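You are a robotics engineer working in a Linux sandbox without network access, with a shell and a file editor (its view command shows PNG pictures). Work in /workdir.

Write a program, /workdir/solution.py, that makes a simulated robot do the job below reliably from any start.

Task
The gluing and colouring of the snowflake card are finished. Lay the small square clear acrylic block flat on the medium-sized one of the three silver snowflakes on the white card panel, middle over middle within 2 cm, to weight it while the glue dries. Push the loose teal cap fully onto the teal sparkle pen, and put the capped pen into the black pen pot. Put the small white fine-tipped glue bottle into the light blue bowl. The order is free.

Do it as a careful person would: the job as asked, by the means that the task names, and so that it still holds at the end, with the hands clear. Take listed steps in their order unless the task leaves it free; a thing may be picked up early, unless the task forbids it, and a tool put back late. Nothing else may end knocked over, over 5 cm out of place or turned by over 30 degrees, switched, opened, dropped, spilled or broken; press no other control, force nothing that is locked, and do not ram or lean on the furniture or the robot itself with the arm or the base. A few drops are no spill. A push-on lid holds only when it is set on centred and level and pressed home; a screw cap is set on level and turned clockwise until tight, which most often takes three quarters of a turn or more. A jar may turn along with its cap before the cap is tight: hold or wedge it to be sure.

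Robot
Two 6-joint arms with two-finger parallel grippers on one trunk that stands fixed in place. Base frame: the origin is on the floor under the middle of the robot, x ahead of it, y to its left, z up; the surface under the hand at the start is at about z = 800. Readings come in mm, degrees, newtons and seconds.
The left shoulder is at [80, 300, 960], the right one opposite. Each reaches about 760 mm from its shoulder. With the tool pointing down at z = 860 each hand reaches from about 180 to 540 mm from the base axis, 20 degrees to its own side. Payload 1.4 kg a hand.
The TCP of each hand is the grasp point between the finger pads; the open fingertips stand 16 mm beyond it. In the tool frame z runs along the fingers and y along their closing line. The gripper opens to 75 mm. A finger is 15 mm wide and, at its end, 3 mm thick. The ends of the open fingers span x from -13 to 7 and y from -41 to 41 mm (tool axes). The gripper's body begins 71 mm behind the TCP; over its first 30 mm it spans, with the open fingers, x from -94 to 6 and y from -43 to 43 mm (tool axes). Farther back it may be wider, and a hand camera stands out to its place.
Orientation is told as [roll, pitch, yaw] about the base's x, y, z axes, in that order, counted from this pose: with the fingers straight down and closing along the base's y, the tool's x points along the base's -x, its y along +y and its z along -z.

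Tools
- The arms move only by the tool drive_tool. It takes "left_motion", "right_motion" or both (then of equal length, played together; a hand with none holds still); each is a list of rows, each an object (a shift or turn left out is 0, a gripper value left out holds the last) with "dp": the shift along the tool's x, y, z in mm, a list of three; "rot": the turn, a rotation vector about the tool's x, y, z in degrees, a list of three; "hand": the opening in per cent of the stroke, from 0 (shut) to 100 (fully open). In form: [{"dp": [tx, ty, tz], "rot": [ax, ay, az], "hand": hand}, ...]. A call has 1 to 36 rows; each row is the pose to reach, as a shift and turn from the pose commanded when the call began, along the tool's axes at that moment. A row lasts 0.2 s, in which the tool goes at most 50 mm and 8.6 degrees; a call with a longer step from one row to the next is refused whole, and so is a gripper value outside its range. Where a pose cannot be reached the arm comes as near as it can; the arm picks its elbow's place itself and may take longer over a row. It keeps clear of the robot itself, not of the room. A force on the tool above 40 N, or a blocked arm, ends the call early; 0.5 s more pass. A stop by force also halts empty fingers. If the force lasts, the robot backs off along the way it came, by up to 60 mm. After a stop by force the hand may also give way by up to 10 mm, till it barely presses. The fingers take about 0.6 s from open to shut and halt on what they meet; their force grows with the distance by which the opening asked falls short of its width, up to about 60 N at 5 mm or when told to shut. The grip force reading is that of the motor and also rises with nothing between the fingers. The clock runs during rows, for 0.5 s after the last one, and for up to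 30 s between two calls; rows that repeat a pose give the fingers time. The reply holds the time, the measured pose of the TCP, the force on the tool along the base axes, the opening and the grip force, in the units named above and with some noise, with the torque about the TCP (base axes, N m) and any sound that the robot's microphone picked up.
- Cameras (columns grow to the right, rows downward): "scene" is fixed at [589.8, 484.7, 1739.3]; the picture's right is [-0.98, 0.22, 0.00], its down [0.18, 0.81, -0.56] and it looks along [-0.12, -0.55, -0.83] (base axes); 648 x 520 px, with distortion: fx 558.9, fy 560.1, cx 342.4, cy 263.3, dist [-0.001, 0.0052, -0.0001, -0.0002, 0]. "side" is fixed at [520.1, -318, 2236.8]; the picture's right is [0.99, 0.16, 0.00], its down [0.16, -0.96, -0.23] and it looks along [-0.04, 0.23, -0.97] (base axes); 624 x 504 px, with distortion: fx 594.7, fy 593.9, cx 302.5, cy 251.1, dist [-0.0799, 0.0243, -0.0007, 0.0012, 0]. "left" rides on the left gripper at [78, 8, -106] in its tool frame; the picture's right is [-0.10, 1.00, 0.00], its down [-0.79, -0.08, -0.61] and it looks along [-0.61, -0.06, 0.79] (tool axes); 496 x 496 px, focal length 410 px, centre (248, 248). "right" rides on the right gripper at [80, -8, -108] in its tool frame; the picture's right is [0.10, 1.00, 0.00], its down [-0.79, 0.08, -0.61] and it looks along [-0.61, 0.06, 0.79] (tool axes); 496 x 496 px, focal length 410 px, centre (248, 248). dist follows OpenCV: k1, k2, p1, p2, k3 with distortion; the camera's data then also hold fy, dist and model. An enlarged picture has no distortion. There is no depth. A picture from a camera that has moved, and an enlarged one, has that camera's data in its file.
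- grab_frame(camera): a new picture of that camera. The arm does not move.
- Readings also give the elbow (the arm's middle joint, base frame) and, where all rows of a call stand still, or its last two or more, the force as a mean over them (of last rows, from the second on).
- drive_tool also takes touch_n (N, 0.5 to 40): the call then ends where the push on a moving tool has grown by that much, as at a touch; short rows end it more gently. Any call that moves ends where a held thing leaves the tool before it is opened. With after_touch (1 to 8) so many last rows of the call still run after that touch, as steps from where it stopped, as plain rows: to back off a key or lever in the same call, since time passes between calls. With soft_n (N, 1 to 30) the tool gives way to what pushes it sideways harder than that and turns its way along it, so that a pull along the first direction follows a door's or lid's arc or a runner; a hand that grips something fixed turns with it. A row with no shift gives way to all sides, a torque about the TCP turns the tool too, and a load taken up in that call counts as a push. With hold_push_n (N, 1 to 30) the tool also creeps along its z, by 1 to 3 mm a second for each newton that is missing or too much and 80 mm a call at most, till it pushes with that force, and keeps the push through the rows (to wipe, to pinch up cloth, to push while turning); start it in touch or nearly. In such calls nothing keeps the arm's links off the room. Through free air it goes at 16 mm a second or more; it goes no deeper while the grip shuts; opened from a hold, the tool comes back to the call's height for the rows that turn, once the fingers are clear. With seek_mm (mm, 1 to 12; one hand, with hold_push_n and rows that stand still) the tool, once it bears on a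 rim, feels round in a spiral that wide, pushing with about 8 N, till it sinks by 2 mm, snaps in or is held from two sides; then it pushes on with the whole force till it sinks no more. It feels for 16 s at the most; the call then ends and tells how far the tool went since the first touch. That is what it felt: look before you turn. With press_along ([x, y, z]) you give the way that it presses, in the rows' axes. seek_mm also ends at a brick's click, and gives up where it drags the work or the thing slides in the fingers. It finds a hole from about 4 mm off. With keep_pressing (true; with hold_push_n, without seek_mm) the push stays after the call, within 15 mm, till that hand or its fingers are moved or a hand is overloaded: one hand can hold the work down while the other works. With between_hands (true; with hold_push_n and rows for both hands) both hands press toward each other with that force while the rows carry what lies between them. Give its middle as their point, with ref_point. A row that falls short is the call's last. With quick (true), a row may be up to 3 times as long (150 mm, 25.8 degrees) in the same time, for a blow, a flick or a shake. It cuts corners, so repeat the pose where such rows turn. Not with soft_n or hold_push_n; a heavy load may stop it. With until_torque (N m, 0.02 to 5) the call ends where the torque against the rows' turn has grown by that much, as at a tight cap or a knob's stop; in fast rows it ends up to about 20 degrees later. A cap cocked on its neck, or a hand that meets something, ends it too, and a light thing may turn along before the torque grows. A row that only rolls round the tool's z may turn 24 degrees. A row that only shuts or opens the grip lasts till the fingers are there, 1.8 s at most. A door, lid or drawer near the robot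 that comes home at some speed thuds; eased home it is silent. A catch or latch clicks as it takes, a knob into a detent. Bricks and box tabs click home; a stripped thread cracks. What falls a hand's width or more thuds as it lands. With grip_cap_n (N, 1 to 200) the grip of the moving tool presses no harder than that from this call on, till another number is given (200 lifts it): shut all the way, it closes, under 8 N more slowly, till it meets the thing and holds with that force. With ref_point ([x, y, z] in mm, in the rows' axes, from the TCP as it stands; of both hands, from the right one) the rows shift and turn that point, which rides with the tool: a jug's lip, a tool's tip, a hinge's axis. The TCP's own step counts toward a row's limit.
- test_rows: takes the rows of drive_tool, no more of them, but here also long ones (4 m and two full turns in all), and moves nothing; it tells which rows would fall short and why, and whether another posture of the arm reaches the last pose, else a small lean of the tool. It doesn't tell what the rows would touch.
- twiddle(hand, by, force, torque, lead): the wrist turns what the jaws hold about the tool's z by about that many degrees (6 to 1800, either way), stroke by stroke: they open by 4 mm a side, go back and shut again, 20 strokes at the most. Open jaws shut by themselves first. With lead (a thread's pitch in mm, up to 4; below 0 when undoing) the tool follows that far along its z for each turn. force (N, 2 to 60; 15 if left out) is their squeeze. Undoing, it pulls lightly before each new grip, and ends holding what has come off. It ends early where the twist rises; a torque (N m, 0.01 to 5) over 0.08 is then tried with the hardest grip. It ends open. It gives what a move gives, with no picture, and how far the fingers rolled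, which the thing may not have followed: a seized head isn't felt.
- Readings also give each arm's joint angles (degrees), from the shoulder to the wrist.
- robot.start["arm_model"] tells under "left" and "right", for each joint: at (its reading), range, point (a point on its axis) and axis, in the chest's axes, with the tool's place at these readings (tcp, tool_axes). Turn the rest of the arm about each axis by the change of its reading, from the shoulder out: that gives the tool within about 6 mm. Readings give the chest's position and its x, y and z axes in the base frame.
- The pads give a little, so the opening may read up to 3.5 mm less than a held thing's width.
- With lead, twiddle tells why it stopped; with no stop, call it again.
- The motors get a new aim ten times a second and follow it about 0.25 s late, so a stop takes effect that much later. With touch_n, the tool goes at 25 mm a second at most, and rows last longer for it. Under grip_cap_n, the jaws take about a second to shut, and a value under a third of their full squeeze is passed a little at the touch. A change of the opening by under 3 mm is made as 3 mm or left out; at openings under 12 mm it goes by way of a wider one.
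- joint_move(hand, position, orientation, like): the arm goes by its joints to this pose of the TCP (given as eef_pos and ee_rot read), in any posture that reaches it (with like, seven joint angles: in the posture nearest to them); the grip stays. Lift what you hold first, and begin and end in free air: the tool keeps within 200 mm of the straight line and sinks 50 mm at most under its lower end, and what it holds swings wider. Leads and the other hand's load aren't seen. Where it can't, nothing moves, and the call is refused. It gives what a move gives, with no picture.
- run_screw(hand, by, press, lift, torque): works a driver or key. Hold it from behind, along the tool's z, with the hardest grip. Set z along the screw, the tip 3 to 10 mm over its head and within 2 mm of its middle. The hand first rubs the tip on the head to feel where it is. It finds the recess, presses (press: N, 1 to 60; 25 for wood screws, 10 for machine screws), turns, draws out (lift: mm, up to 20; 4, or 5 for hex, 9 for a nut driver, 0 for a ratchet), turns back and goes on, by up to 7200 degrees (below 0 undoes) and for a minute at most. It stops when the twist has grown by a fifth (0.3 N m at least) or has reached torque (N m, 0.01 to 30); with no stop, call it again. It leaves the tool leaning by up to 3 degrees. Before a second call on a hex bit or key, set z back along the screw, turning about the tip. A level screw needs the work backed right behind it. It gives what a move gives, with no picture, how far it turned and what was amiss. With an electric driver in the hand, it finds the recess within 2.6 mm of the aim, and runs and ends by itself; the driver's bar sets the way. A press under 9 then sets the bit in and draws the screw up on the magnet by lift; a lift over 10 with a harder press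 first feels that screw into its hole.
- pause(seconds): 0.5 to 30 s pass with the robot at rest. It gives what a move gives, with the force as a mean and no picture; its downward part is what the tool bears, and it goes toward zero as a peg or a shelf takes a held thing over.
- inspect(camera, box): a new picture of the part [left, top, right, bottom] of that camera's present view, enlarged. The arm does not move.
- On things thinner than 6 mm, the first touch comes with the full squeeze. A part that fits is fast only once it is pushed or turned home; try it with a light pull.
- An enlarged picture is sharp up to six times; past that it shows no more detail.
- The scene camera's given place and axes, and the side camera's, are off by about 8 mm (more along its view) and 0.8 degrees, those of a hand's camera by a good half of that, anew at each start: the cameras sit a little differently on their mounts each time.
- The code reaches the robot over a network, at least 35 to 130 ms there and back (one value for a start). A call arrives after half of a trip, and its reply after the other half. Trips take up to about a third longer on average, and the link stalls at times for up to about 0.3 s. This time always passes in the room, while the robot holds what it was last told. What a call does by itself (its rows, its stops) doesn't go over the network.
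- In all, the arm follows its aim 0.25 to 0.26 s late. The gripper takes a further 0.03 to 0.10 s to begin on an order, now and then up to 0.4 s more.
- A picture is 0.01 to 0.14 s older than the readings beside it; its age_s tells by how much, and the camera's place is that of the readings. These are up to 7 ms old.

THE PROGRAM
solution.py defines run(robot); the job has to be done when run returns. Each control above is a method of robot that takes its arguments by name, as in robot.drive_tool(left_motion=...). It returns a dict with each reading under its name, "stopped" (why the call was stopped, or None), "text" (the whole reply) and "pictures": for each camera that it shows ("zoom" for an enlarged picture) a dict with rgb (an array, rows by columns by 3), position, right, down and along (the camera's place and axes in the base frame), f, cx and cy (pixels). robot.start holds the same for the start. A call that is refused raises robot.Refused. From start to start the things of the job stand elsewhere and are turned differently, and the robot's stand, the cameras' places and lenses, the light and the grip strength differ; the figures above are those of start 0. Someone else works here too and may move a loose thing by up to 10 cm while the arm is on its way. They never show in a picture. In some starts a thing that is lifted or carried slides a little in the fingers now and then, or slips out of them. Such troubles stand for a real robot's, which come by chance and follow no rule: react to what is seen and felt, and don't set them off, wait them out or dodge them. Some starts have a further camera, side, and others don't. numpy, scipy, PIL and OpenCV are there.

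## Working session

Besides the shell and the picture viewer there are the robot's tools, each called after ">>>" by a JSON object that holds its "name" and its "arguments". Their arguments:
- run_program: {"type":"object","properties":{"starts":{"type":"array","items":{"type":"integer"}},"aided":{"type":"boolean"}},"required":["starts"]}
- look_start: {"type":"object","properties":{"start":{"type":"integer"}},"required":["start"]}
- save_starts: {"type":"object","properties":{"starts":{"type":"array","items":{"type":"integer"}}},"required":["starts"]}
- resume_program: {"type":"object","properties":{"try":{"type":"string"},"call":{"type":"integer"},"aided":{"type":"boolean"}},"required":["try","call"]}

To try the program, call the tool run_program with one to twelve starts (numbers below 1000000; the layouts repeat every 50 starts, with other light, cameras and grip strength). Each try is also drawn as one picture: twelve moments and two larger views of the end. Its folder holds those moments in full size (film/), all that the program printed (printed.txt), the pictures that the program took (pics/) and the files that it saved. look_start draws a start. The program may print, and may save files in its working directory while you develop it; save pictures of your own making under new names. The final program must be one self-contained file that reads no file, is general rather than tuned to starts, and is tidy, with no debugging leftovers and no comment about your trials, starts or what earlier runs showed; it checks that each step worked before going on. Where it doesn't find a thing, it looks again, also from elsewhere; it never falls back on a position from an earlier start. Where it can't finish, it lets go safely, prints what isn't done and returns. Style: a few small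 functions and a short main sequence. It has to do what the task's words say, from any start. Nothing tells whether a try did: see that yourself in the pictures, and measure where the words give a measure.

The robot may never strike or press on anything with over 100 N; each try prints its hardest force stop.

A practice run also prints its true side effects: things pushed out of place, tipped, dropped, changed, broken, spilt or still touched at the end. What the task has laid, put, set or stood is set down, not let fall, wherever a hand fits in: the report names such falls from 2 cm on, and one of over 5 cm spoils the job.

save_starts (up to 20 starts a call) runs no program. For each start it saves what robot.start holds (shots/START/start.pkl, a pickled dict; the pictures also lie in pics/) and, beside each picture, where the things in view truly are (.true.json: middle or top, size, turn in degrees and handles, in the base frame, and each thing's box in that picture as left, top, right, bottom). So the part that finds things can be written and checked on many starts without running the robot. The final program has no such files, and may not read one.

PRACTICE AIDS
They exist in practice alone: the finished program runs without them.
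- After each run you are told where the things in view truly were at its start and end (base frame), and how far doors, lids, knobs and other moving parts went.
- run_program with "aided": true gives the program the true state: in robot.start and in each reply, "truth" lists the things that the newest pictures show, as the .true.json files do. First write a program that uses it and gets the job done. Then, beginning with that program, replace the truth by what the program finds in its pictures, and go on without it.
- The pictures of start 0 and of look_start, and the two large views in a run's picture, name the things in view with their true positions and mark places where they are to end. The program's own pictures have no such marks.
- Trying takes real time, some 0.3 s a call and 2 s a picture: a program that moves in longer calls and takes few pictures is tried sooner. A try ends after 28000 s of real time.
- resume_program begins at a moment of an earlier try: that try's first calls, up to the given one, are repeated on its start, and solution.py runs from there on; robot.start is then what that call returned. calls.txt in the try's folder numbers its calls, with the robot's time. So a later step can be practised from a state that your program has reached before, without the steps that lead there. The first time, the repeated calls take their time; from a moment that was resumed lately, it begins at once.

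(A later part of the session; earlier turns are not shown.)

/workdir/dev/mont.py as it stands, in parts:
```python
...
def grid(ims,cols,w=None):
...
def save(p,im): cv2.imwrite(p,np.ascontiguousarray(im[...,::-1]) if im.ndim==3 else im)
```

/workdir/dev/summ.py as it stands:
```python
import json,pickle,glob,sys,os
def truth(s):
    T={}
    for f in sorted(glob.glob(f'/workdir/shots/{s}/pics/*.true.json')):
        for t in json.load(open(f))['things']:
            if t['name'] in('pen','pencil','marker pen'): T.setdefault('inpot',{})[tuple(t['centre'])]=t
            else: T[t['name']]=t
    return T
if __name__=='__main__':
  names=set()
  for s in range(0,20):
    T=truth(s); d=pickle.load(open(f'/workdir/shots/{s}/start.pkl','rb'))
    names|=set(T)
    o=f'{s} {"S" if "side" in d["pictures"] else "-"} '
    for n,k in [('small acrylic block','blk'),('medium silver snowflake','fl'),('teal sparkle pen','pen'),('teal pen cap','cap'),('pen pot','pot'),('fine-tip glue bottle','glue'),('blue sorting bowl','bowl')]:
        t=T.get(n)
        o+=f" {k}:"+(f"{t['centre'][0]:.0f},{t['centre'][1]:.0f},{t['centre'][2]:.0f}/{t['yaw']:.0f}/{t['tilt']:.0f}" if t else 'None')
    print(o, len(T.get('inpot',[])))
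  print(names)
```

```bash
cd /workdir && cat src/60_handling.py src/70_pen.py src/80_main.py
```

```text
# ---------------------------------------------------------------- picking up and setting down

@dataclass
class Grasp:
    """A way to take a thing, told in the thing's own frame."""
    arm: Arm
    heading: float
    pitch: float
    along: float  # from the thing's origin to the fingertips, along the hand's heading
    merit: float = 0.0
    height: float = 1.5  # of the hand's lowest point over the table

    def pose(self, sighting):
        heading = bearing(sighting.pose[1][:, 0]) + self.heading
        axes = attitude(heading, self.pitch)
        point = sighting.pose[0] + self.along * level(heading) - 10 * axes[:, 2]
        return at_height(point, TABLE + self.height - (hand_points(0) @ axes[2]).min()), axes

    def hover(self, sighting):
        """The pose from which the hand's camera looks down on it as steeply as it can with all of it in view."""
        pose = nudge(self.pose(sighting), np.r_[-85 * Z, 0, 0, 0])
        points = placed(inverse(pose), placed(sighting.pose, sighting.shape.points())) - self.arm.mount[0]
        return nudge(pose, np.r_[X * (points[:, 0] + 0.22 * points[:, 2]).max(), 0, 0, 0])


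def best_grasp(bench, sighting, grasps, opening):
    posts, rated = bench.posts(sighting.shape.name), []
    for grasp in grasps:
        arm, pose, hover = grasp.arm, grasp.pose(sighting), grasp.hover(sighting)
        room = min(arm.room(p) for p in (pose, hover, shifted(pose, 40 * Z)))
        if room > 3:
            gap = min(arm.clearance(pose, posts, opening), arm.clearance(shifted(pose, 40 * Z), posts, opening),
                      arm.clearance(hover, posts, FULL_OPENING))
            rated.append((grasp.merit + min(room, 12) + min(gap, 30) + 3 * min(gap, 8), gap, grasp))
    if not rated or max(rated, key=lambda option: option[0])[1] < -8:
        raise Trouble(f"no hand can get at the {sighting.shape.name}")
    return max(rated, key=lambda option: option[0])[2]


def confirm(arm, before):
    """Look at a thing again from close by. It is Trouble if it is not where it was seen."""
    view, shape = look(arm), before.shape
    now = refine(view, match(view, shape, before.pose, 24, 1.5, range(-15, 16, 5) if len(shape.turns) > 1 else [0])[0])
    if now.score < 0.6 * shape.enough or np.linalg.norm(now.pose[0] - before.pose[0]) > 14:
        raise Trouble(f"the {shape.name} is no longer where it was seen")
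    return now


def take_hold(arm, thing, force):
    """Shut the fingers on a thing and note how it lies between them: centred, and square to them."""
    arm.grip(0, force)
    if not -5 < arm.opening() - thing.shape.width() < 4:
        raise Trouble(f"the {arm.name} hand misses the {thing.shape.name}")
    place, axes = compose(inverse(arm.pose()), thing.pose)
    nearest = axes[:, np.argmax(abs(axes[1, :2]))]
    arm.held = Sighting(thing.shape, (place * [1, 0, 1], turn_onto(nearest, Y * np.sign(nearest[1])) @ axes))


def pick_up(bench, sighting, grasps, force):
    """Look at a thing again from close by, grip it in the best of these ways and lift it. Gives the arm."""
    opening = min(sighting.shape.width() + 24, FULL_OPENING)
    grasp = best_grasp(bench, sighting, grasps, opening)
    arm = grasp.arm
    arm.partner.park(bench.posts())
    arm.grip(FULL_OPENING)
    arm.travel(grasp.hover(sighting), bench.posts())
    bench.doubted.append(sighting)
    sighting = confirm(arm, sighting)
    pose = grasp.pose(sighting)
    arm.grip(opening)
    arm.slide(shifted(pose, 35 * Z), (0.5, 1))
    arm.slide(pose, (0.4, 0.8, 1), speed=40)
    arm.settle(pose, within=1.5, tries=2)
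    take_hold(arm, sighting, force)
    del bench.seen[sighting.shape.name], bench.doubted[-1]
    arm.slide(shifted(pose, 40 * Z), (0.4, 1), speed=50)
    return arm


def let_go(arm, back, extra=12):
    """Open just enough and draw the fingers away by that shift."""
    arm.grip(arm.opening() + extra)
    arm.held = None
    arm.slide(shifted(arm.pose(), back), (0.3, 1))


def holder(bench, shape):
    return next((arm for arm in bench.arms if arm.held and arm.held.shape is shape), None)


# ---------------------------------------------------------------- the glue and the block

def pick_up_glue(bench):
    grasps = [Grasp(arm, heading, pitch, 0, 20 * (arm is bench.right) - abs(pitch - 65) / 4 - heading / 30, 3)
              for arm, heading, pitch in product(bench.arms, (0, 180), range(45, 91, 5))]
    return pick_up(bench, bench.find(BOTTLE), grasps, 12)


def put_glue_in_bowl(bench):
    bowl = bench.find(BOWL)
    arm = holder(bench, BOTTLE) or pick_up_glue(bench)
    options = [arm.carrying((at_height(bowl.pose[0], TABLE + 29) - 2 * level(heading), turn(Z * heading) @ turn(Y * -16)))
               for heading in range(0, 360, 10)]
    posts = bench.posts(BOWL.name)
    pose = max(options, key=lambda p: min(arm.room(p), arm.room(shifted(p, 55 * Z)), arm.clearance(p, posts), 40))
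    arm.travel(shifted(pose, 55 * Z), bench.posts())
    pose = shifted(pose, confirm(arm, bowl).pose[0] - bowl.pose[0])
    arm.slide(pose, (0.5, 0.85, 1), speed=40)
    laid = arm.holding()
    let_go(arm, 60 * Z)
    LOG('CHECK bottle own', match(look(arm), BOTTLE, laid, 20, 1.5, range(-20, 21, 5))[0].score)
    keep('bottle',LAST[-1],laid);bench.park()
    LOG('CHECK bottle scene', match(look(bench.cameras[0], patch(laid[0], 80, 80)), BOTTLE, laid, 20, 1.5, range(-20, 21, 5))[0].score)
    keep('bottle',LAST[-1],laid)


def block_on_flake(bench, arm, held):
    """The hand's pose that sets the block, so held, down on the snowflake, and what that pose is worth."""
    ahead, options = bearing(bench.flake - [60, 300 * arm.side, 0]), []
    points = np.vstack([hand_points(48), placed(held, BLOCK.points())])
    pitch = np.degrees(np.arcsin(held[1][2, 2] * -1))
    for short, tilt, swing in product(range(0, 16, 3), range(0, 9, 2), (0, -15, 15, -30, 30)):
        if pitch - tilt < 35.5:
            continue
        axes = attitude(ahead + swing, pitch - tilt)
        pose = at_height(bench.flake - short * level(ahead) - axes @ held[0], CARD + 2.5 - (points @ axes[2]).min()), axes
        room = arm.room(pose)
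        if room > 2:
            gap = arm.clearance(pose, bench.posts(BLOCK.name), FULL_OPENING)
            options.append((min(gap, 25) + min(room, 10) / 2 - 2 * short - tilt - abs(swing) / 10, pose))
            if gap > 25 and room > 10:
                break
    return max(options, key=lambda option: option[0], default=(-999, None))


def pick_up_block(bench):
    block, grasps = bench.find(BLOCK), []
    for arm, pitch, along in product(bench.arms, (42, 46, 52, 60), (-15, -8, 0)):
        held = compose(inverse(Grasp(arm, 0, pitch, along).pose(block)), block.pose)
        merit = block_on_flake(bench, arm, held)[0] + along / 3 + pitch / 5
        grasps += [Grasp(arm, heading, pitch, along, merit) for heading in range(0, 360, 90) if merit > -500]
    return pick_up(bench, block, grasps, 30)


def lay_block_on_flake(bench):
    arm = holder(bench, BLOCK) or pick_up_block(bench)
    pose = block_on_flake(bench, arm, arm.held.pose)[1]
    if pose is None:
        raise Trouble("the snowflake is out of reach")
    back = 35 * Z - 20 * level(bearing(pose[1][:, 2]))
    arm.travel(shifted(pose, back), bench.posts())
    arm.slide(shifted(pose, 8 * Z), (0.6, 1), speed=40)
    arm.slide(pose, (0.6, 1), speed=30)
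    laid = at_height(arm.holding()[0], CARD + BLOCK.height), turn(Z * bearing(arm.holding()[1][:, 0]))
    let_go(arm, back, extra=16)
    bench.park()
    BLOCKLOG(bench, look(bench.cameras[0], patch(laid[0], 80, 80)), laid)


# ---------------------------------------------------------------- the pen and its cap

PEN_ALONG_FINGERS = np.array([1.5, 0.0, 42.0]), turn(Y * -82)
CAP_ON_PEN = (PEN_SHOULDER + CAP_HALF) * X, turn(Y * 180)
NIB_LENGTH = PEN_TIP - PEN_SHOULDER
PEN_GAPE, RUN_UP = 36, 68


def backed(pose, away):
    return nudge(pose, np.r_[away, 0, 0, 0])


def hold_options(arm, held, pen, away):
    """The hand's poses, rolled round the pen, that hold it at this pose and can go back by away."""
    for roll in range(0, 360, 15):
        pose = compose(nudge(pen, np.r_[0, 0, 0, X * roll]), inverse(held))
        q, room = solve_joints(arm.side, pose)
        if room > 8 and solve_joints(arm.side, backed(pose, away))[1] > 8:
            across = unit(np.cross(pen[1][:, 0], compose(pose, arm.mount)[0] - pen[0]))
            strain = max(abs(q[4] - 90) - (60 if arm.name == "left" else 35), 0)
            yield min(room, 20) / 2 - strain / 3 + 2 * np.cross(across, pen[1][:, 0])[2], pose, across


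def meeting(bench, holds, aways, gape):
    """Poses in which both hands have the pen, each by its hold, and their cameras see it from two sides."""
    posts, pairs = bench.posts(), []
    for x, y, z, heading in product((0, 40), (-80, -40, 0, 40), (980, 1030, 1080), (50, 60, 70, 85)):
        pen = np.array([max(bench.flake[0] - 265, 400) + x, y, z]), turn(Z * heading)
        options = [list(hold_options(arm, held, pen, away)) for arm, held, away in zip(bench.arms, holds, aways)]
        pairs += [(a[0] + b[0] - 20 * (a[2] @ b[2]) ** 2 - z / 50, a[1], b[1]) for a, b in product(*options)]
    for _, *poses in sorted(pairs, key=lambda pair: -pair[0]):
        hands = [placed(pose, hand_points(opening)) for pose, opening in zip(poses, (PEN_WIDTH, gape))]
        if cdist(*hands).min() > 12 and all(arm.clearance(backed(pose, away * t), posts) > 25
                                            for arm, pose, away in zip(bench.arms, poses, aways) for t in (0, 1)):
            return poses
    raise Trouble("the hands find no room to meet")


def pick_up_pen(bench):
    ways = [*product([0], range(70, 111, 10), (10, 25)), *product([180], range(50, 91, 10), (-20, -30))]
    grasps = [Grasp(bench.left, heading, pitch, along, -abs(pitch - 80) / 5) for heading, pitch, along in ways]
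    pick_up(bench, bench.find(PEN), grasps, 30)


def see_hold(arm, views, shape):
    """Correct how a hand holds the pen or its cap from views of it."""
    pose, scores = triangulate(views, shape, arm.holding())
    HOLDLOG(arm,shape,pose,scores)
    if max(scores) < 0.1:
        raise Trouble(f"the {shape.name} is not seen in the {arm.name} hand")
    arm.held.pose = compose(inverse(arm.pose()), pose)


def hand_over_pen(bench):
    """The right hand takes the pen from the left by its butt, so that it points along the fingers."""
    left, right = bench.arms
    aways = -60 * Z, -80 * PEN_ALONG_FINGERS[1][:, 0]
    giving, taking = meeting(bench, (left.held.pose, PEN_ALONG_FINGERS), aways, PEN_GAPE)
    left.travel(giving, bench.posts())
    right.grip(PEN_GAPE)
    right.travel(backed(taking, aways[1]), bench.posts())
    see_hold(left, (look(left), look(right)), left.held.shape)
    taking = in_line(compose(taking, PEN_ALONG_FINGERS), left.holding(), PEN_ALONG_FINGERS)
    right.slide(taking, (0.4, 0.8, 1), speed=50)
    right.settle(taking)
    take_hold(right, Sighting(left.held.shape, left.holding()), 200)
    let_go(left, giving[1] @ aways[0], extra=25)
    bench.park()


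def in_line(present, wanted, held):
    """The hand's pose that takes a round thing, so held, from its present pose onto the wanted one's axis."""
    return compose((wanted[0], turn_onto(present[1][:, 0], wanted[1][:, 0]) @ present[1]), inverse(held))


def pick_up_cap(bench):
    grasps = [Grasp(bench.left, heading, pitch, 0, -abs(pitch - 61) / 2, 24)
              for heading in range(-90, 91, 10) for pitch in (50, 56, 61, 70)]
    left = pick_up(bench, bench.find(STANDING_CAP, CAP), grasps, 35)
    left.held = Sighting(CAP, nudge(left.held.pose, np.r_[0, 0, 0, Y * 90]))


def cap_offset(bench):
    """The way from the cap's seat on the pen to its mouth."""
    return placed(bench.left.holding(), CAP_HALF * X) - placed(bench.right.holding(), PEN_SHOULDER * X)


def see_pen_and_cap(bench):
    views = look(bench.right), look(bench.left)
    for arm, shape in zip(bench.arms, (CAP, PEN_POINT)):
        see_hold(arm, views, shape)


def thread_pen_into_cap(bench):
    """Steer the nib into the cap by eye. The hand keeps creeping on, as its joints lag anew at each reversal."""
    left, right = bench.arms
    holds = compose(left.held.pose, inverse(CAP_ON_PEN)), right.held.pose
    aways = 10 * holds[0][1][:, 0], -RUN_UP * holds[1][1][:, 0]
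    poses = meeting(bench, holds, aways, PEN_WIDTH)
    left.travel(poses[0], bench.posts())
    right.travel(backed(poses[1], aways[1]), bench.posts())
    for _ in range(45):
        if np.linalg.norm(cap_offset(bench)) < NIB_LENGTH + 20:
            see_pen_and_cap(bench)
        offset, axis = cap_offset(bench), right.holding()[1][:, 0]
        gap = offset @ axis
        aside = offset - gap * axis
        CAPLOG(bench,gap,aside)
        if gap < NIB_LENGTH + 5 and np.linalg.norm(aside) > 3.2:
            right.shift((gap - RUN_UP) * axis)
            seat = compose(left.holding(), inverse(CAP_ON_PEN))
            right.step(in_line(right.holding(), backed(seat, -RUN_UP * X), right.held.pose))
        elif gap < 4:
            return
        else:
            right.shift(0.7 * aside + min(gap - 1, 4.5 if gap > NIB_LENGTH - 4 else 9) * axis)
    raise Trouble("the nib does not go into the cap")


def press_together(bench, forces):
    """Aim each joint past its place by just what it yields, so that the hands push without shifting."""
    axis, motions = bench.right.holding()[1][:, 0], {}
    for arm in bench.arms:
        q = solve_joints(arm.side, arm.read_pose())[0]
        give = yielding(arm.side, arm.read_pose(), -arm.side * axis)
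        aims = [forward(arm.side, q + give * force) for force in forces]
        motions[arm.name + "_motion"] = [as_row(difference(aims[0], aim)) for aim in aims[1:]]
    bench.left.readings.update(bench.left.robot.drive_tool(**motions))
    return "snap" in bench.left.readings["text"]


def push_cap_home(bench):
    """Press harder and harder until the cap snaps on, then ease off and look whether it sits."""
    for force in range(5, 36, 5):
        snapped = press_together(bench, np.linspace(force - 5, force, 4))
        if snapped or bench.left.readings["stopped"]:
            break
    LOG('push',force,snapped)
    press_together(bench, np.linspace(force, 0, 10))
    see_pen_and_cap(bench)
    offset = cap_offset(bench)
    LOG('seat',offset@bench.right.holding()[1][:,0],np.linalg.norm(offset))
    if not snapped or np.linalg.norm(offset) > 3:
        raise Trouble("the cap does not snap on")
    left, right = bench.arms
    left.held = Sighting(CAPPED_PEN, compose(inverse(left.pose()), right.holding()))
    let_go(right, -70 * right.holding()[1][:, 0], extra=25)
    right.park(bench.posts())


def way_into_pot(arm, floor, free, heading):
    """Poses that lower the pen, each leaning it back only as far as the arm's reach needs, and what the way costs."""
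    hinge, way, cost = level(bearing(floor - [60, 300 * arm.side, 0]) - 90), [], 0
    for height in np.linspace(200, 8, 13):
        butt = floor + height * Z + np.interp(height, (30, 130), (4, 9)) * free
        for lean in range(0, 31, 2):
            axes = turn(hinge * lean) @ turn(Z * heading) @ turn(Y * -90)
            pose = arm.carrying((butt - PEN_BUTT * axes[:, 0], axes))
            if arm.room(pose) > 6:
                break
        else:
            return np.inf, None
        way.append(pose)
        cost += lean / 8
    return cost + 12 * abs(pose[1][:, 1] @ free) + abs(solve_joints(arm.side, pose)[0][4] - 90) / 6, way


def put_pen_in_pot(bench):
    """Lower the pen butt first into the free middle of the pot, past the thick marker that stands near it."""
    left, pot = bench.left, bench.find(POT)
    floor = at_height(pot.pose[0], MAT)
    view = look(bench.cameras[0], placed(pot.pose, post((-20, 50), (60, 50))))
    marker = match(view, MARKER, on_table(MARKER, floor), 22, 1.0, [0])[0]
    free = level(bearing(floor - marker.pose[0])) * (marker.score > MARKER.enough)
    heading = min(range(0, 360, 10), key=lambda heading: way_into_pot(left, floor, free, heading)[0])
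    cost, way = way_into_pot(left, floor, free, heading)
    LOG('marker',round(marker.score,2),free,'cost',cost,'lean',way and [round(np.degrees(np.arccos(min(1,compose(p,left.held.pose)[1][2,0])))) for p in way[:8]],way and round(bearing(way[-1][1][:,2])))
    if not way:
        raise Trouble("the pen pot is out of reach")
    left.travel(way[0], bench.posts())
    for camera in bench.cameras:
        views = look(left), look(camera, placed(left.holding(), CAPPED_PEN.points() * [1.2, 4, 4]))
        pose, scores = triangulate(views, CAPPED_PEN, left.holding())
        LOG('  entry',camera.name,np.round(scores,2).tolist(),'butt by',placed(pose,X*-70)-placed(left.holding(),X*-70),'cap by',placed(pose,X*70)-placed(left.holding(),X*70));keep('entry',views,left.holding())
        if scores[-1] > 0.2:
            left.held.pose = compose(inverse(left.pose()), pose)
            break
    for k,pose in enumerate(way_into_pot(left, floor, free, heading)[1] or way):
        left.step(pose, speed=40)
        if k in (4,12): POTLOG(bench,k)
    let_go(left, 70 * Z, extra=6)
    keep('potted',look(left),pot.pose)
    left.park(bench.posts())
    keep('potted',look(bench.cameras[0], placed(pot.pose, post((-20, 60), (70, 60)))),pot.pose)


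def cap_and_pot_pen(bench):
    if not holder(bench, CAPPED_PEN):
        if not bench.right.held:
            if not bench.left.held:
                pick_up_pen(bench)
            hand_over_pen(bench)
        if not bench.left.held:
            pick_up_cap(bench)
        thread_pen_into_cap(bench)
        push_cap_home(bench)
    put_pen_in_pot(bench)


# ---------------------------------------------------------------- the whole job

def recover(bench):
    """After a mishap: note what has slipped out, free empty fingers and go back to the waiting places."""
    bench.left.readings.update(bench.left.robot.pause(seconds=1))
    for arm in bench.arms:
        with suppress(Trouble):
            arm.check_hold()
    for arm in bench.arms:
        with suppress(Trouble):
            if not arm.held:
                arm.grip(arm.opening() + 16)
            if arm.pose()[0][2] < TABLE + 60:
                arm.slide(shifted(arm.pose(), 50 * Z))
    with suppress(Trouble):
        bench.park()


def persist(bench, job, tries=4):
    for _ in range(tries):
        try:
            job(bench)
            return True
        except (Trouble, bench.left.robot.Refused) as trouble:
            print(f"Trying again: {trouble}.")
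            recover(bench)
    return False
```

```bash
cd /workdir && cat dev/m_g.py dev/devlog.py dev/digest.py dev/kept.py
```

```text
NAMES={'pen':'teal sparkle pen','capped pen':'teal sparkle pen','cap':'teal pen cap','pen pot':'pen pot','glue bottle':'fine-tip glue bottle','block':'small acrylic block','bowl':'blue sorting bowl'}
WATCH={};CARRIED=set();OFF={}
KEEP=[];LAST=[]
def keep(tag,views,*more):
    def slim(v):
        p=dict(v.picture);p['rgb']=cv2.imencode('.png',p['rgb'])[1];return (p,v.pose,v.grey)
    with open('keep.pkl','ab') as f: pickle.dump((tag,[slim(v) for v in (views if isinstance(views,(list,tuple)) else [views])],dict(TRUTH),*more),f)
def watch(bench,r,tag):
    held={NAMES[a.held.shape.name]:a for a in bench.arms if a.held}
    if any(a.held and a.held.shape is CAPPED_PEN for a in bench.arms): held['teal pen cap']=None
    for t in r.get('truth') or []:
        n=t['name'];c=np.array(t['centre'],float)
        if n in held:
            a=held[n];WATCH.pop(n,None)
            if a:
                d=a.pose()[1].T@(c-a.holding()[0])
                if np.linalg.norm(d-OFF.get((n,a.name),0))>7: LOG(f"   ~held {n} {a.name} off in tool by",d,tag,bench.left.readings['time']);OFF[n,a.name]=d
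        elif n not in ('pen','pencil','glue nozzle') and bench.left.readings['time']>=0:
            if n in WATCH and np.linalg.norm(WATCH[n][0]-c)>3.5 and n not in CARRIED: LOG(f"   ~MOVED {n}",WATCH[n][0],'->',c,f"yaw {t['yaw']} tilt {t['tilt']} between {WATCH[n][1]:.0f}s and {bench.left.readings['time']:.0f}s")
            CARRIED.discard(n);WATCH[n]=c,bench.left.readings['time']
def BLOCKLOG(bench,view,laid):
    f=refine(view,match(view,BLOCK,laid,20,1.5,range(-15,16,5))[0]);keep('block',view,laid,bench.flake)
    LOG('CHECK block',round(f.score,2),'seen',f.pose[0]-bench.flake,'planned',laid[0]-bench.flake,'true',np.subtract(TRUTH['small acrylic block']['centre'],TRUTH['medium silver snowflake']['centre']))
class Spy:
    def __init__(s,r): s._r=r;s.bench=None
    def __getattr__(s,n):
        f=getattr(s._r,n)
        if n not in ('grab_frame','inspect'): return f
        def g(**k):
            r=f(**k);note_truth(r)
            if s.bench: watch(s.bench,r,k['camera'])
            return r
        return g
def spy_on(robot):
    G=globals();spy=Spy(robot);note_truth(robot.start)
    bench=spy.bench=Bench(spy);trace(bench);watch(bench,robot.start,'start')
    G['print']=lambda *a: LOG(f"{bench.left.readings['time']:.0f}s PRINT",*a)
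    def wrap(n):
        f=G[n]
        def g(b,*a,**k):
            r=f(b,*a,**k);LOG(f"== {n} {bench.left.readings['time']:.0f}s",*[solve_joints(x.side,x.read_pose())[0].round() for x in bench.arms]);return r
        G[n]=g
    for n in ('get_ready','put_glue_in_bowl','hand_over_pen','thread_pen_into_cap','push_cap_home','put_pen_in_pot','lay_block_on_flake'): wrap(n)
    cf=G['confirm']
    def confirm(arm,before):
        try: r=cf(arm,before)
        except Trouble:
            keep('confirm!',LAST[-1],before.shape.name,before.pose)
            raise
        keep('confirm',LAST[-1],before.shape.name,before.pose)
        LOG('  confirm',r.shape.name,round(r.score,2),r.pose[0]-before.pose[0]);return r
    lg=G['let_go']
    def let_go(arm,*a,**k):
        CARRIED.add(NAMES[arm.held.shape.name]);lg(arm,*a,**k)
    G['let_go']=let_go
    lk=G['look']
    def look(*a):
        v=lk(*a);LAST[:]=LAST[-2:]+[v];return v
    G['look']=look
    G['confirm']=confirm
    tr=G['triangulate']
    def triangulate(views,shape,pose):
        r=tr(views,shape,pose)
        if max(r[1])<0.25: keep('tri',views,shape.name,pose)
        return r
    G['triangulate']=triangulate
    return bench
def run(robot):
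    try: run_(robot)
    except Exception: LOG('CRASH',traceback.format_exc()[-900:])
def run_(robot):
    bench=spy_on(robot)
    get_ready(bench);report(bench,robot)
    pickle.dump(dict(errors=[a.errors for a in bench.arms],grey=[a.grey for a in bench.arms],cams=[(c.error,c.grey) for c in bench.cameras],flake=bench.flake),open('state.pkl','wb'))
    for job in (put_glue_in_bowl,cap_and_pot_pen,lay_block_on_flake):
        if not persist(bench,job,3): LOG('FAILED');break

import pickle, time, traceback
np.set_printoptions(precision=1,suppress=True,linewidth=200)
_F=open('log.txt','w')
def LOG(*a): _F.write(' '.join(map(str,a))+'\n');_F.flush()
TRUTH={}
def note_truth(r):
    for t in r.get('truth') or []:
        if t['name'] not in ('pen','pencil'): TRUTH[t['name']]=t
def dumpview(v): return (v.picture,v.pose,v.grey)
def trace(bench):
    G=globals()
    def brief(v):
        if isinstance(v,Sighting): return f'{v.shape.name}@{v.pose[0]}/{bearing(v.pose[1][:,0]):.0f}:{v.score:.2f}'
        if isinstance(v,Grasp): return f'{v.arm.name} h{v.heading} p{v.pitch} a{v.along}'
        if isinstance(v,(Arm,FixedCamera)): return v.name
        return ''
    def wrap(n):
        f=G[n]
        def g(*a,**k):
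            t=time.process_time();r=f(*a,**k)
            LOG(f"{bench.left.readings['time']:.0f}s",n,*[b for b in map(brief,a) if b],'->',brief(r),f'cpu{time.process_time()-t:.1f}');return r
        G[n]=g
    for n in ('inspect','best_grasp','pick_up'): wrap(n)
    gr=Arm.grip
    def grip(s,o,f=200):
        gr(s,o,f)
        if o==0: LOG('  grip',s.name,s.opening(),s.readings[s.name+'_gripper_force'],s.pose()[0],s.readings[s.name+'_force'])
    Arm.grip=grip
    cl=Arm.call
    def call(s,rows,**o):
        cl(s,rows,**o);t=s.readings['text']
        extra=[l for l in t.split('\n') if not l.startswith(('time','left_','right_','chest','truth')) and 'joints allow' not in l]
        if any(extra): LOG('  TEXT',s.name,' '.join(extra)[:300])
    Arm.call=call

SNAPS={}
def axis_of(t):
    y,k=np.radians(t['yaw']),np.radians(t['tilt']);return np.array([np.sin(k)*np.cos(y),np.sin(k)*np.sin(y),np.cos(k)])
def SNAP(bench,tag,pts=None):
    rb=bench.left.robot;d={'views':{},'arms':{}};TRUTH.clear()
    held=[a.holding() for a in bench.arms if a.held]
    if pts is None: pts=np.vstack([placed(a.holding(),a.held.shape.points()) for a in bench.arms if a.held])
    for a in bench.arms:
        r=rb.grab_frame(camera=a.name);note_truth(r);d['views'][a.name]=dumpview(a.view(r['pictures'][a.name]))
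        d['arms'][a.name]=(a.pose(),a.held and (a.held.shape.name,a.held.pose),a.opening(),a.readings[a.name+'_force'])
    d['views']['scene']=dumpview(look(bench.cameras[0],np.vstack([pts+15,pts-15])));note_truth(rb.grab_frame(camera='scene'))
    d['truth']={k:v for k,v in TRUTH.items() if 'teal' in k};SNAPS[tag]=d;pickle.dump(SNAPS,open('snaps.pkl','wb'))
    for a in bench.arms:
        if a.held:
            t=TRUTH.get('teal pen cap' if a.held.shape.name=='cap' else 'teal sparkle pen');H=a.holding()
            LOG(tag,a.name,a.held.shape.name,'open',a.opening(),'F',a.readings[a.name+'_force'],'est',H[0],round(bearing(H[1][:,0]),1),'true',t and (t['centre'],t['yaw'],t['tilt']),
                'in tool',t and placed(inverse(a.pose()),np.array(t['centre'],float)),'vs',a.held.pose[0])
def report(bench,robot):
    note_truth(robot.grab_frame(camera='scene'))
    M={'pen':'teal sparkle pen','cap':'teal pen cap','pen pot':'pen pot','glue bottle':'fine-tip glue bottle','block':'small acrylic block','bowl':'blue sorting bowl'}
    for n,s in bench.seen.items():
        if M.get(n) in TRUTH: LOG(' ',n,round(s.score,2),(s.pose[0]-TRUTH[M[n]]['centre'])[:2],round(bearing(s.pose[1][:,0])))
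class Proxy:
    def __init__(s,robot,start): s._r=robot;s.start=start
    def __getattr__(s,n): return getattr(s._r,n)
def resume(robot,rundir):
    n=int(rundir.split('start')[-1]);st=pickle.load(open(f'/workdir/runs/{rundir}/state.pkl','rb'))
    bench=Bench(Proxy(robot,pickle.load(open(f'/workdir/shots/{n}/start.pkl','rb'))));bench.left.readings.update(robot.pause(seconds=0.5))
    for a,e,g in zip(bench.arms,st['errors'],st['grey']): a.errors,a.grey=e,g
    for c,(e,g) in zip(bench.cameras,st['cams']): c.error,c.grey=e,g
    bench.flake=st['flake'];return bench,st
def true_gap(bench):
    TRUTH.clear();note_truth(bench.left.robot.grab_frame(camera='scene'));p,c=TRUTH.get('teal sparkle pen'),TRUTH.get('teal pen cap')
    return p and c and (round(float(np.linalg.norm(np.subtract(p['centre'],c['centre'])))-56.5,1),p['centre'],p['yaw'],p['tilt'],c['yaw'],c['tilt'])

_CAP=[]
def CAPLOG(bench,gap,aside):
    l,r=bench.arms;_CAP.append(f'{gap:.0f}/{np.linalg.norm(aside):.1f}')
    if gap<4 or len(_CAP)>=45: LOG('  creep',*_CAP,'ang',np.degrees(r.holding()[1].T@l.holding()[1][:,0])[1:]);_CAP.clear()
def HOLDLOG(arm,shape,pose,scores):
    d=difference(arm.holding(),pose);d[3]=0
    if max(scores)<0.25 or abs(d).max()>4: LOG(f'   hold {arm.name} {shape.name}',np.round(scores,2).tolist(),d)
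def POTLOG(bench,h):
    TRUTH.clear();note_truth(bench.left.robot.grab_frame(camera='scene'));p,c,pot=TRUTH.get('teal sparkle pen'),TRUTH.get('teal pen cap'),TRUTH.get('pen pot')
    H=bench.left.holding();e=placed(H,X*-70)-at_height(bench.seen['pen pot'].pose[0],803)
    if p and c and pot: a,b=np.array(p['centre']),np.array(c['centre']);LOG('  pot',h,'est butt',e,'true butt',a+(a-b)*70/56.5-at_height(pot['centre'],803),'mid',a-at_height(pot['centre'],803))
import sys,glob,re
pat=sys.argv[2] if len(sys.argv)>2 else 'MOVED|PRINT|FAILED|TEXT|~held|not confirmed|CHECK block|   hold|push |pot 0'
for f in sorted(glob.glob(f'/workdir/runs/{sys.argv[1]}/log.txt'),key=lambda f:(f.split('/')[-2][:3],int(f.split('start')[-1].split('/')[0]))):
    print('#',f.split('/')[-2])
    for l in open(f):
        if re.search(pat,l): print('  ',re.sub(r' +',' ',l.strip())[:230])
import sys,glob,pickle;sys.path.insert(0,'/workdir/dev')
from sol import *
from mont import grid,save
np.set_printoptions(precision=1,suppress=True,linewidth=200)
def kept(pattern,*tags):
    for d in sorted(glob.glob(f'/workdir/runs/{pattern}/keep.pkl')):
        f=open(d,'rb')
        while True:
            try: tag,views,T,*more=pickle.load(f)
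            except EOFError: break
            if tag in tags:
                vs=[View({**p,'rgb':cv2.imdecode(p['rgb'],1)},pose,g) for p,pose,g in views]
                yield (d.split('/')[-2],tag,vs,T,*more)
def draw(v,shape,pose,col=(255,0,0)):
    im=v.picture['rgb'].copy()
    for pts,_ in shape.parts:
        px=v.project(placed(pose,pts));cv2.polylines(im,[cv2.convexHull(np.int32(px*8))],True,col,1,cv2.LINE_AA,3)
    return im
import json
from rp import pic,fake
from summ import truth
def runviews(run):
    """all pictures of a run as (name, View)"""
    st=pickle.load(open(f'/workdir/runs/{run}/state.pkl','rb'));b=Bench(fake(run))
    for a,e,g in zip(b.arms,st['errors'],st['grey']): a.errors,a.grey=e,g
    for c,(e,g) in zip(b.cameras,st['cams']): c.error,c.grey=e,g
    b.flake=st['flake'];out=[]
    for f in sorted(glob.glob(f'/workdir/runs/{run}/pics/*.png'),key=lambda f:int(f.split('/')[-1].split('_')[0])):
        n=f.split('/')[-1][:-4];out.append(n)
    def get(n):
        p=pic(f'/workdir/runs/{run}/pics/{n}');k=n.split('_')[1]
        if k=='zoom':
            c=[c for c in b.cameras if np.linalg.norm(np.subtract(p['position'],b.left.robot.start['pictures'][c.name]['position']))<1]
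            cam=c[0] if c else b.left if p['position'][1]>0 else b.right
        else: cam={c.name:c for c in b.cameras+b.arms}[k]
        return cam.view(p)
    return b,out,get
```

```bash
cd /workdir && python3 dev/digest.py '025_*' 'creep|push |seat|hold|PRINT|FAILED|CRASH' | cut -c1-420 | head -120; grep -h creep runs/025_start2/log.txt runs/025_start4/log.txt runs/025_start5/log.txt
```

```text
# 025_start2
   hold left cap [0.33, 0.67] [3. 0.7 4.3 0. 0.6 0.6]
   hold left cap [0.21, 0.62] [-1.6 -0. 1.8 0. -5.3 -2.1]
   hold left cap [0.34, 0.68] [ 2.6 0.3 -1. 0. 5.2 2.5]
   hold left cap [0.31, 0.67] [ 2. 0.6 -1.4 0. 4.5 2.4]
   creep 69/5.2 67/2.2 64/2.0 59/1.8 55/1.0 51/8.8 47/1.8 42/0.4 38/1.6 33/1.2 27/1.5 20/3.8 69/5.5 66/2.9 62/3.0 57/1.7 51/2.2 46/2.7 43/2.5 40/4.4 34/6.3 71/2.1 67/2.4 63/3.1 58/5.5 55/1.5 50/2.3 45/0.9 41/1.1 37/0.6 32/1.4 27/0.8 
   302s PRINT Trying again: the nib does not go into the cap.
   hold left cap [0.23, 0.61] [ 4.3 -0.7 2.8 0. -4.3 -2.3]
   hold left cap [0.34, 0.65] [-1.8 0.8 -1.4 0. 5.1 3.2]
   hold left cap [0.19, 0.62] [-0.1 -0.1 1.8 0. -4.3 -2.8]
   hold left cap [0.37, 0.68] [ 0.9 0.4 -1.1 0. 4.2 2.7]
   creep 69/3.1 66/0.2 63/1.0 58/1.2 54/1.8 49/3.3 44/0.8 40/1.0 36/1.4 31/1.1 23/4.5 70/5.4 68/2.6 64/2.1 60/0.9 56/2.0 53/3.3 49/4.2 45/6.7 41/4.9 37/1.5 33/1.8 29/1.0 19/5.5 68/0.9 66/1.4 63/2.2 59/2.1 54/0.9 48/1.8 43/3.1 39/1.7 
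   395s PRINT Trying again: the nib does not go into the cap.
   hold left cap [0.33, 0.67] [ 2.4 0.8 -1.4 0. 4.6 2.8]
   hold left cap [0.12, 0.62] [ 3.8 -0.2 2.6 0. -4.3 -2.6]
   hold left cap [0.32, 0.67] [-2.4 -0. -1.5 0. 4.1 2. ]
   creep 68/2.1 66/4.0 63/2.8 59/0.3 54/0.5 49/2.0 44/1.7 40/0.2 36/0.7 32/0.8 25/2.3 20/3.3 69/4.4 68/5.4 65/3.3 61/1.4 57/1.0 51/3.7 46/4.5 41/8.4 38/4.4 70/3.7 66/4.0 63/2.0 58/2.0 54/0.1 50/1.1 44/1.3 41/0.4 37/0.3 31/0.5 24/3.7 
   488s PRINT Trying again: the nib does not go into the cap.
   FAILED
# 025_start4
   hold left cap [0.35, 0.59] [2.7 0. 8.5 0. 1.1 0.2]
   hold right pen [0.4, 0.37] [-2.8 1.4 4.3 0. -1.6 -0.5]
   creep 67/5.5 66/3.5 61/1.5 59/3.0 54/1.6 51/9.9 46/3.1 42/0.4 38/0.9 33/2.3 28/2.6 20/3.5 70/2.9 66/2.5 63/3.9 58/2.3 54/0.3 50/1.2 45/1.8 41/1.8 36/0.7 33/1.7 28/1.0 19/0.8 9/1.7 1/0.7 ang [1.3 0.3]
   push 10 True
   seat 0.09916717531230662 0.5887884753842577
   333s PRINT Trying again: the right hand misses the block.
# 025_start5
   hold left pen [0.4, 0.16] [ 5.7 1.1 -4.8 0. -0.7 0.7]
   hold right pen [0.29, 0.37] [-4.1 -0.1 0.5 0. -0.7 0.4]
   creep 69/2.9 68/4.5 63/2.6 59/3.4 54/0.7 53/3.6 49/2.8 43/0.6 39/1.1 36/0.3 30/0.8 26/0.3 14/1.8 7/1.6 3/1.1 ang [-4.8 -0.4]
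   push 10 True
   seat -1.8330462204429594 2.3458681410702735
# 025_start6
   creep 69/3.8 66/3.4 62/3.7 58/3.4 52/3.9 48/2.2 45/1.0 40/0.7 35/1.0 31/0.8 26/0.3 16/1.1 7/1.0 2/0.7 ang [-0.3 0.7]
   push 10 True
   seat -0.5966867389720195 1.354848600698575
# 025_start7
   creep 70/2.1 69/1.2 65/1.3 61/1.3 56/1.0 50/1.1 47/0.5 42/0.9 37/1.2 33/0.4 29/0.4 20/1.7 11/1.5 1/0.8 ang [-2.7 -0.4]
   push 15 True
   seat -2.4141401615062157 2.9019427605638963
# 025_start8
   creep 70/3.0 67/3.1 63/3.3 59/2.3 54/1.4 49/4.9 44/0.9 40/0.5 36/0.3 32/0.9 26/0.0 17/1.0 7/1.1 1/2.5 ang [-0.8 3.1]
   push 15 True
   seat -0.4320582934039108 2.7084235104765946
  creep 69/5.2 67/2.2 64/2.0 59/1.8 55/1.0 51/8.8 47/1.8 42/0.4 38/1.6 33/1.2 27/1.5 20/3.8 69/5.5 66/2.9 62/3.0 57/1.7 51/2.2 46/2.7 43/2.5 40/4.4 34/6.3 71/2.1 67/2.4 63/3.1 58/5.5 55/1.5 50/2.3 45/0.9 41/1.1 37/0.6 32/1.4 27/0.8 20/3.5 69/6.1 66/3.9 63/0.7 59/1.1 54/1.7 48/3.2 43/4.3 40/5.8 35/3.9 70/3.0 67/3.0 64/3.0 ang [-0.3  0.3]
  creep 69/3.1 66/0.2 63/1.0 58/1.2 54/1.8 49/3.3 44/0.8 40/1.0 36/1.4 31/1.1 23/4.5 70/5.4 68/2.6 64/2.1 60/0.9 56/2.0 53/3.3 49/4.2 45/6.7 41/4.9 37/1.5 33/1.8 29/1.0 19/5.5 68/0.9 66/1.4 63/2.2 59/2.1 54/0.9 48/1.8 43/3.1 39/1.7 35/0.9 31/1.2 26/2.6 17/5.6 68/3.7 67/0.9 62/1.1 59/1.6 54/2.0 50/2.1 46/1.0 42/0.8 38/2.2 ang [2.6 0.9]
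  creep 68/2.1 66/4.0 63/2.8 59/0.3 54/0.5 49/2.0 44/1.7 40/0.2 36/0.7 32/0.8 25/2.3 20/3.3 69/4.4 68/5.4 65/3.3 61/1.4 57/1.0 51/3.7 46/4.5 41/8.4 38/4.4 70/3.7 66/4.0 63/2.0 58/2.0 54/0.1 50/1.1 44/1.3 41/0.4 37/0.3 31/0.5 24/3.7 68/6.5 65/3.2 62/0.9 56/0.4 55/1.0 51/2.8 46/1.8 42/2.5 38/3.5 72/4.2 69/4.3 65/2.1 59/1.8 ang [-0.6 -0.1]
  creep 67/5.5 66/3.5 61/1.5 59/3.0 54/1.6 51/9.9 46/3.1 42/0.4 38/0.9 33/2.3 28/2.6 20/3.5 70/2.9 66/2.5 63/3.9 58/2.3 54/0.3 50/1.2 45/1.8 41/1.8 36/0.7 33/1.7 28/1.0 19/0.8 9/1.7 1/0.7 ang [1.3 0.3]
  creep 69/2.9 68/4.5 63/2.6 59/3.4 54/0.7 53/3.6 49/2.8 43/0.6 39/1.1 36/0.3 30/0.8 26/0.3 14/1.8 7/1.6 3/1.1 ang [-4.8 -0.4]
```

```bash
cd /workdir && ls runs/025_start2 && ls runs/025_start2/pics | grep png | sort -n | awk 'NR>55 && NR<110' | tr '\n' ' '; cat dev/mont.py dev/rp.py dev/lastpics.py; cat dev/k5.py
```

```text
calls.txt
film
film.png
keep.pkl
log.txt
pics
printed.txt
solution.py
state.pkl
147_left.png 148_right.png 162_zoom.png 168_left.png 190_right.png 191_left.png 193_right.png 194_left.png 196_right.png 197_left.png 199_right.png 200_left.png 203_right.png 204_left.png 206_right.png 207_left.png 209_right.png 210_left.png 217_right.png 218_left.png 221_right.png 222_left.png 224_right.png 225_left.png 227_right.png 228_left.png 230_right.png 231_left.png 240_right.png 241_left.png 243_right.png 244_left.png 246_right.png 247_left.png 249_right.png 250_left.png 252_right.png 253_left.png 255_right.png 256_left.png 258_right.png 259_left.png 268_right.png 269_left.png 271_right.png 272_left.png 274_right.png 275_left.png 277_right.png 278_left.png 300_right.png 301_left.png 303_right.png 304_left.png import pickle,sys,numpy as np,cv2
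def load(s): return pickle.load(open(f'/workdir/shots/{s}/start.pkl','rb'))
def grid(ims,cols,w=None):
    H=max(i.shape[0] for i in ims);W=max(i.shape[1] for i in ims)
    rows=(len(ims)+cols-1)//cols
    G=np.zeros((H*rows,W*cols,3),np.uint8)
    for k,i in enumerate(ims):
        if i.ndim==2: i=np.dstack([i]*3)
        G[k//cols*H:k//cols*H+i.shape[0],k%cols*W:k%cols*W+i.shape[1]]=i
    if w: G=cv2.resize(G,(w,int(G.shape[0]*w/G.shape[1])),interpolation=cv2.INTER_AREA)
    return G
def save(p,im): cv2.imwrite(p,np.ascontiguousarray(im[...,::-1]) if im.ndim==3 else im)
import json,numpy as np
from PIL import Image
def pic(path):
    d=json.load(open(path+'.json'));d['rgb']=np.array(Image.open(path+'.png').convert('RGB'));return d
import glob,pickle
class Fake:
    def __init__(s,start): s.start=start
def fake(run):
    n=int(run.split('start')[-1])
    d=pickle.load(open(f'/workdir/shots/{n}/start.pkl','rb'))
    return Fake(d)
import sys,glob;sys.path.insert(0,'/workdir/dev')
from mont import *
from PIL import Image
n=int(sys.argv[1]);ims=[]
for r in sys.argv[2:]:
    fs=sorted(glob.glob(f'/workdir/runs/{r}/pics/*.png'),key=lambda f:int(f.split('/')[-1].split('_')[0]))[-n:]
    print([f.split('/')[-1] for f in fs]);ims+=[np.array(Image.open(f).convert('RGB')) for f in fs]
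save('/workdir/v/last.png',grid(ims,min(4,len(ims)),1400))
from kept import *
D=pickle.load(open('/tmp/marker.pkl','rb'))
for parts in ([(post((-6,9),(0,9)),red)],[(post((-6,9),(0,9)),red),(post((0,9)),red)],[(post((-6,9),(0,9)),red),(post((-14,9),(-6,9)),any_colour)]):
    M=Shape('marker',138,parts,range(1),0.2)
    R=[match(v,M,on_table(M,pot),22,1.0,[0],count=2) for run,v,pot,m in D]
    print([(round(float(f[0].score),2),round(float(np.linalg.norm((f[0].pose[0]-d[3])[:2])))) for f,d in zip(R,D)])
def tri2(views,shape,pose,passes):
    shape = replace(shape, parts=[(points, dull if test is black else test) for points, test in shape.parts])
    for half, step, angle in passes:
        scores=[]
        for view in views:
            found = match(view, shape, pose, half, step, angle * np.arange(-4, 5), unit(view.pose[0]-pose[0]))[0]
            pose = found.pose;scores.append(found.score)
    return pose,np.array(scores)
for run,tag,vs,T,name,pose in kept('024_*','tri'):
    cap=name=='pen' and vs[0].pose[0][1]<vs[1].pose[0][1]
    sh=PEN_POINT if cap else PEN if name=='pen' else CAP
    f=triangulate(vs,sh,pose);p,s=tri2(vs,sh,pose,((12, 0.7, 2.5), (4, 0.4, 1.0), (1.5, 0.25, 0.3)))
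    print(run[4:],cap,difference(pose,f.pose),difference(pose,p),np.round(100*s))
```

```bash
cd /workdir && cat > dev/k6.py <<'E'
import sys,glob;sys.path.insert(0,'/workdir/dev')
from mont import *
from PIL import Image
run=sys.argv[1];ns=sys.argv[2:]
ims=[]
for n in ns:
    f=glob.glob(f'/workdir/runs/{run}/pics/{n}_*.png')[0]
    im=np.array(Image.open(f).convert('RGB'))[20:320,100:400]
    im=cv2.resize(im,None,fx=1.3,fy=1.3,interpolation=cv2.INTER_CUBIC);cv2.putText(im,f.split('/')[-1][:-4],(5,18),0,0.6,(255,255,0),1);ims.append(im)
save('/workdir/v/k6.png',grid(ims,4))
E
python3 dev/k6.py 025_start2 199 203 206 209 200 204 207 210
```

```text
(no output)
```

View /workdir/v/k6.png

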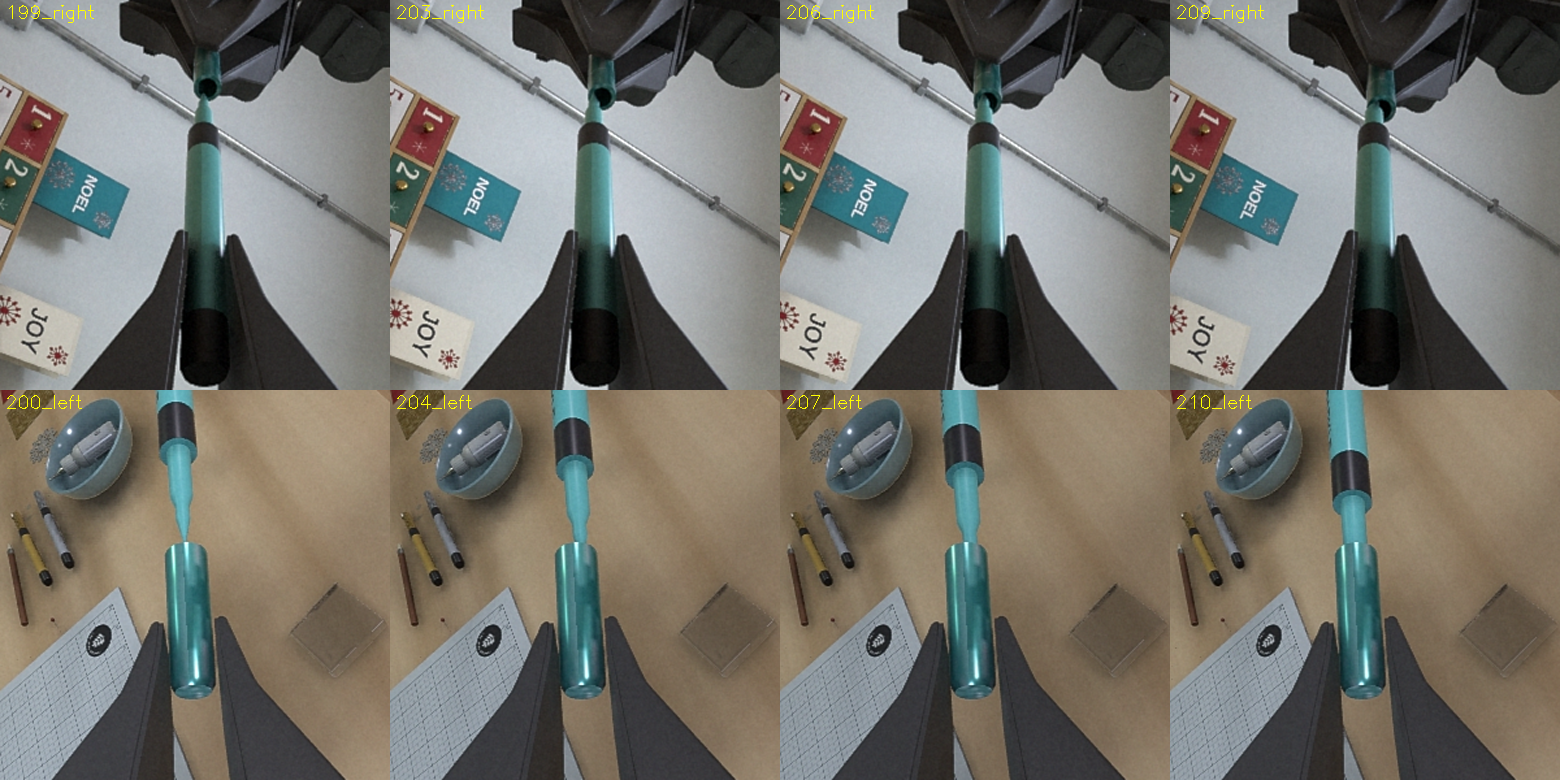

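```bash
cd /workdir && cat > dev/k6.py <<'E'
import sys,glob;sys.path.insert(0,'/workdir/dev')
from mont import *
from PIL import Image
run=sys.argv[1];ns=sys.argv[2:]
ims=[]
for n in ns:
    f=glob.glob(f'/workdir/runs/{run}/pics/{n}_*.png')[0]
    im=np.array(Image.open(f).convert('RGB'))[55:145,215:300]
    im=cv2.resize(im,None,fx=3,fy=3,interpolation=cv2.INTER_CUBIC);cv2.putText(im,f.split('/')[-1][:-4],(5,18),0,0.6,(255,255,0),1);ims.append(im)
save('/workdir/v/k6.png',grid(ims,6))
E
python3 dev/k6.py 025_start2 196 199 203 206 209 217 243 246 249 252 255 258; sed -n 186,214p runs/025_start2/calls.txt | cut -c1-260
```

```text
186 253.1 s drive_tool
187 254.1 s drive_tool
188 255.1 s drive_tool
189 256.0 s drive_tool
190 256.1 s grab_frame
191 256.1 s grab_frame
192 257.6 s drive_tool
193 257.6 s grab_frame
194 257.7 s grab_frame
195 259.2 s drive_tool
196 259.2 s grab_frame
197 259.3 s grab_frame
198 260.8 s drive_tool
199 260.8 s grab_frame
200 260.9 s grab_frame
201 262.6 s drive_tool
202 262.6 s grab_frame
203 262.7 s grab_frame
204 265.3 s drive_tool
205 266.5 s drive_tool
206 267.4 s drive_tool
207 268.4 s drive_tool
208 269.4 s drive_tool
209 270.6 s drive_tool
210 271.5 s drive_tool
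211 271.6 s grab_frame
212 271.6 s grab_frame
213 273.1 s drive_tool
214 273.2 s grab_frame
```

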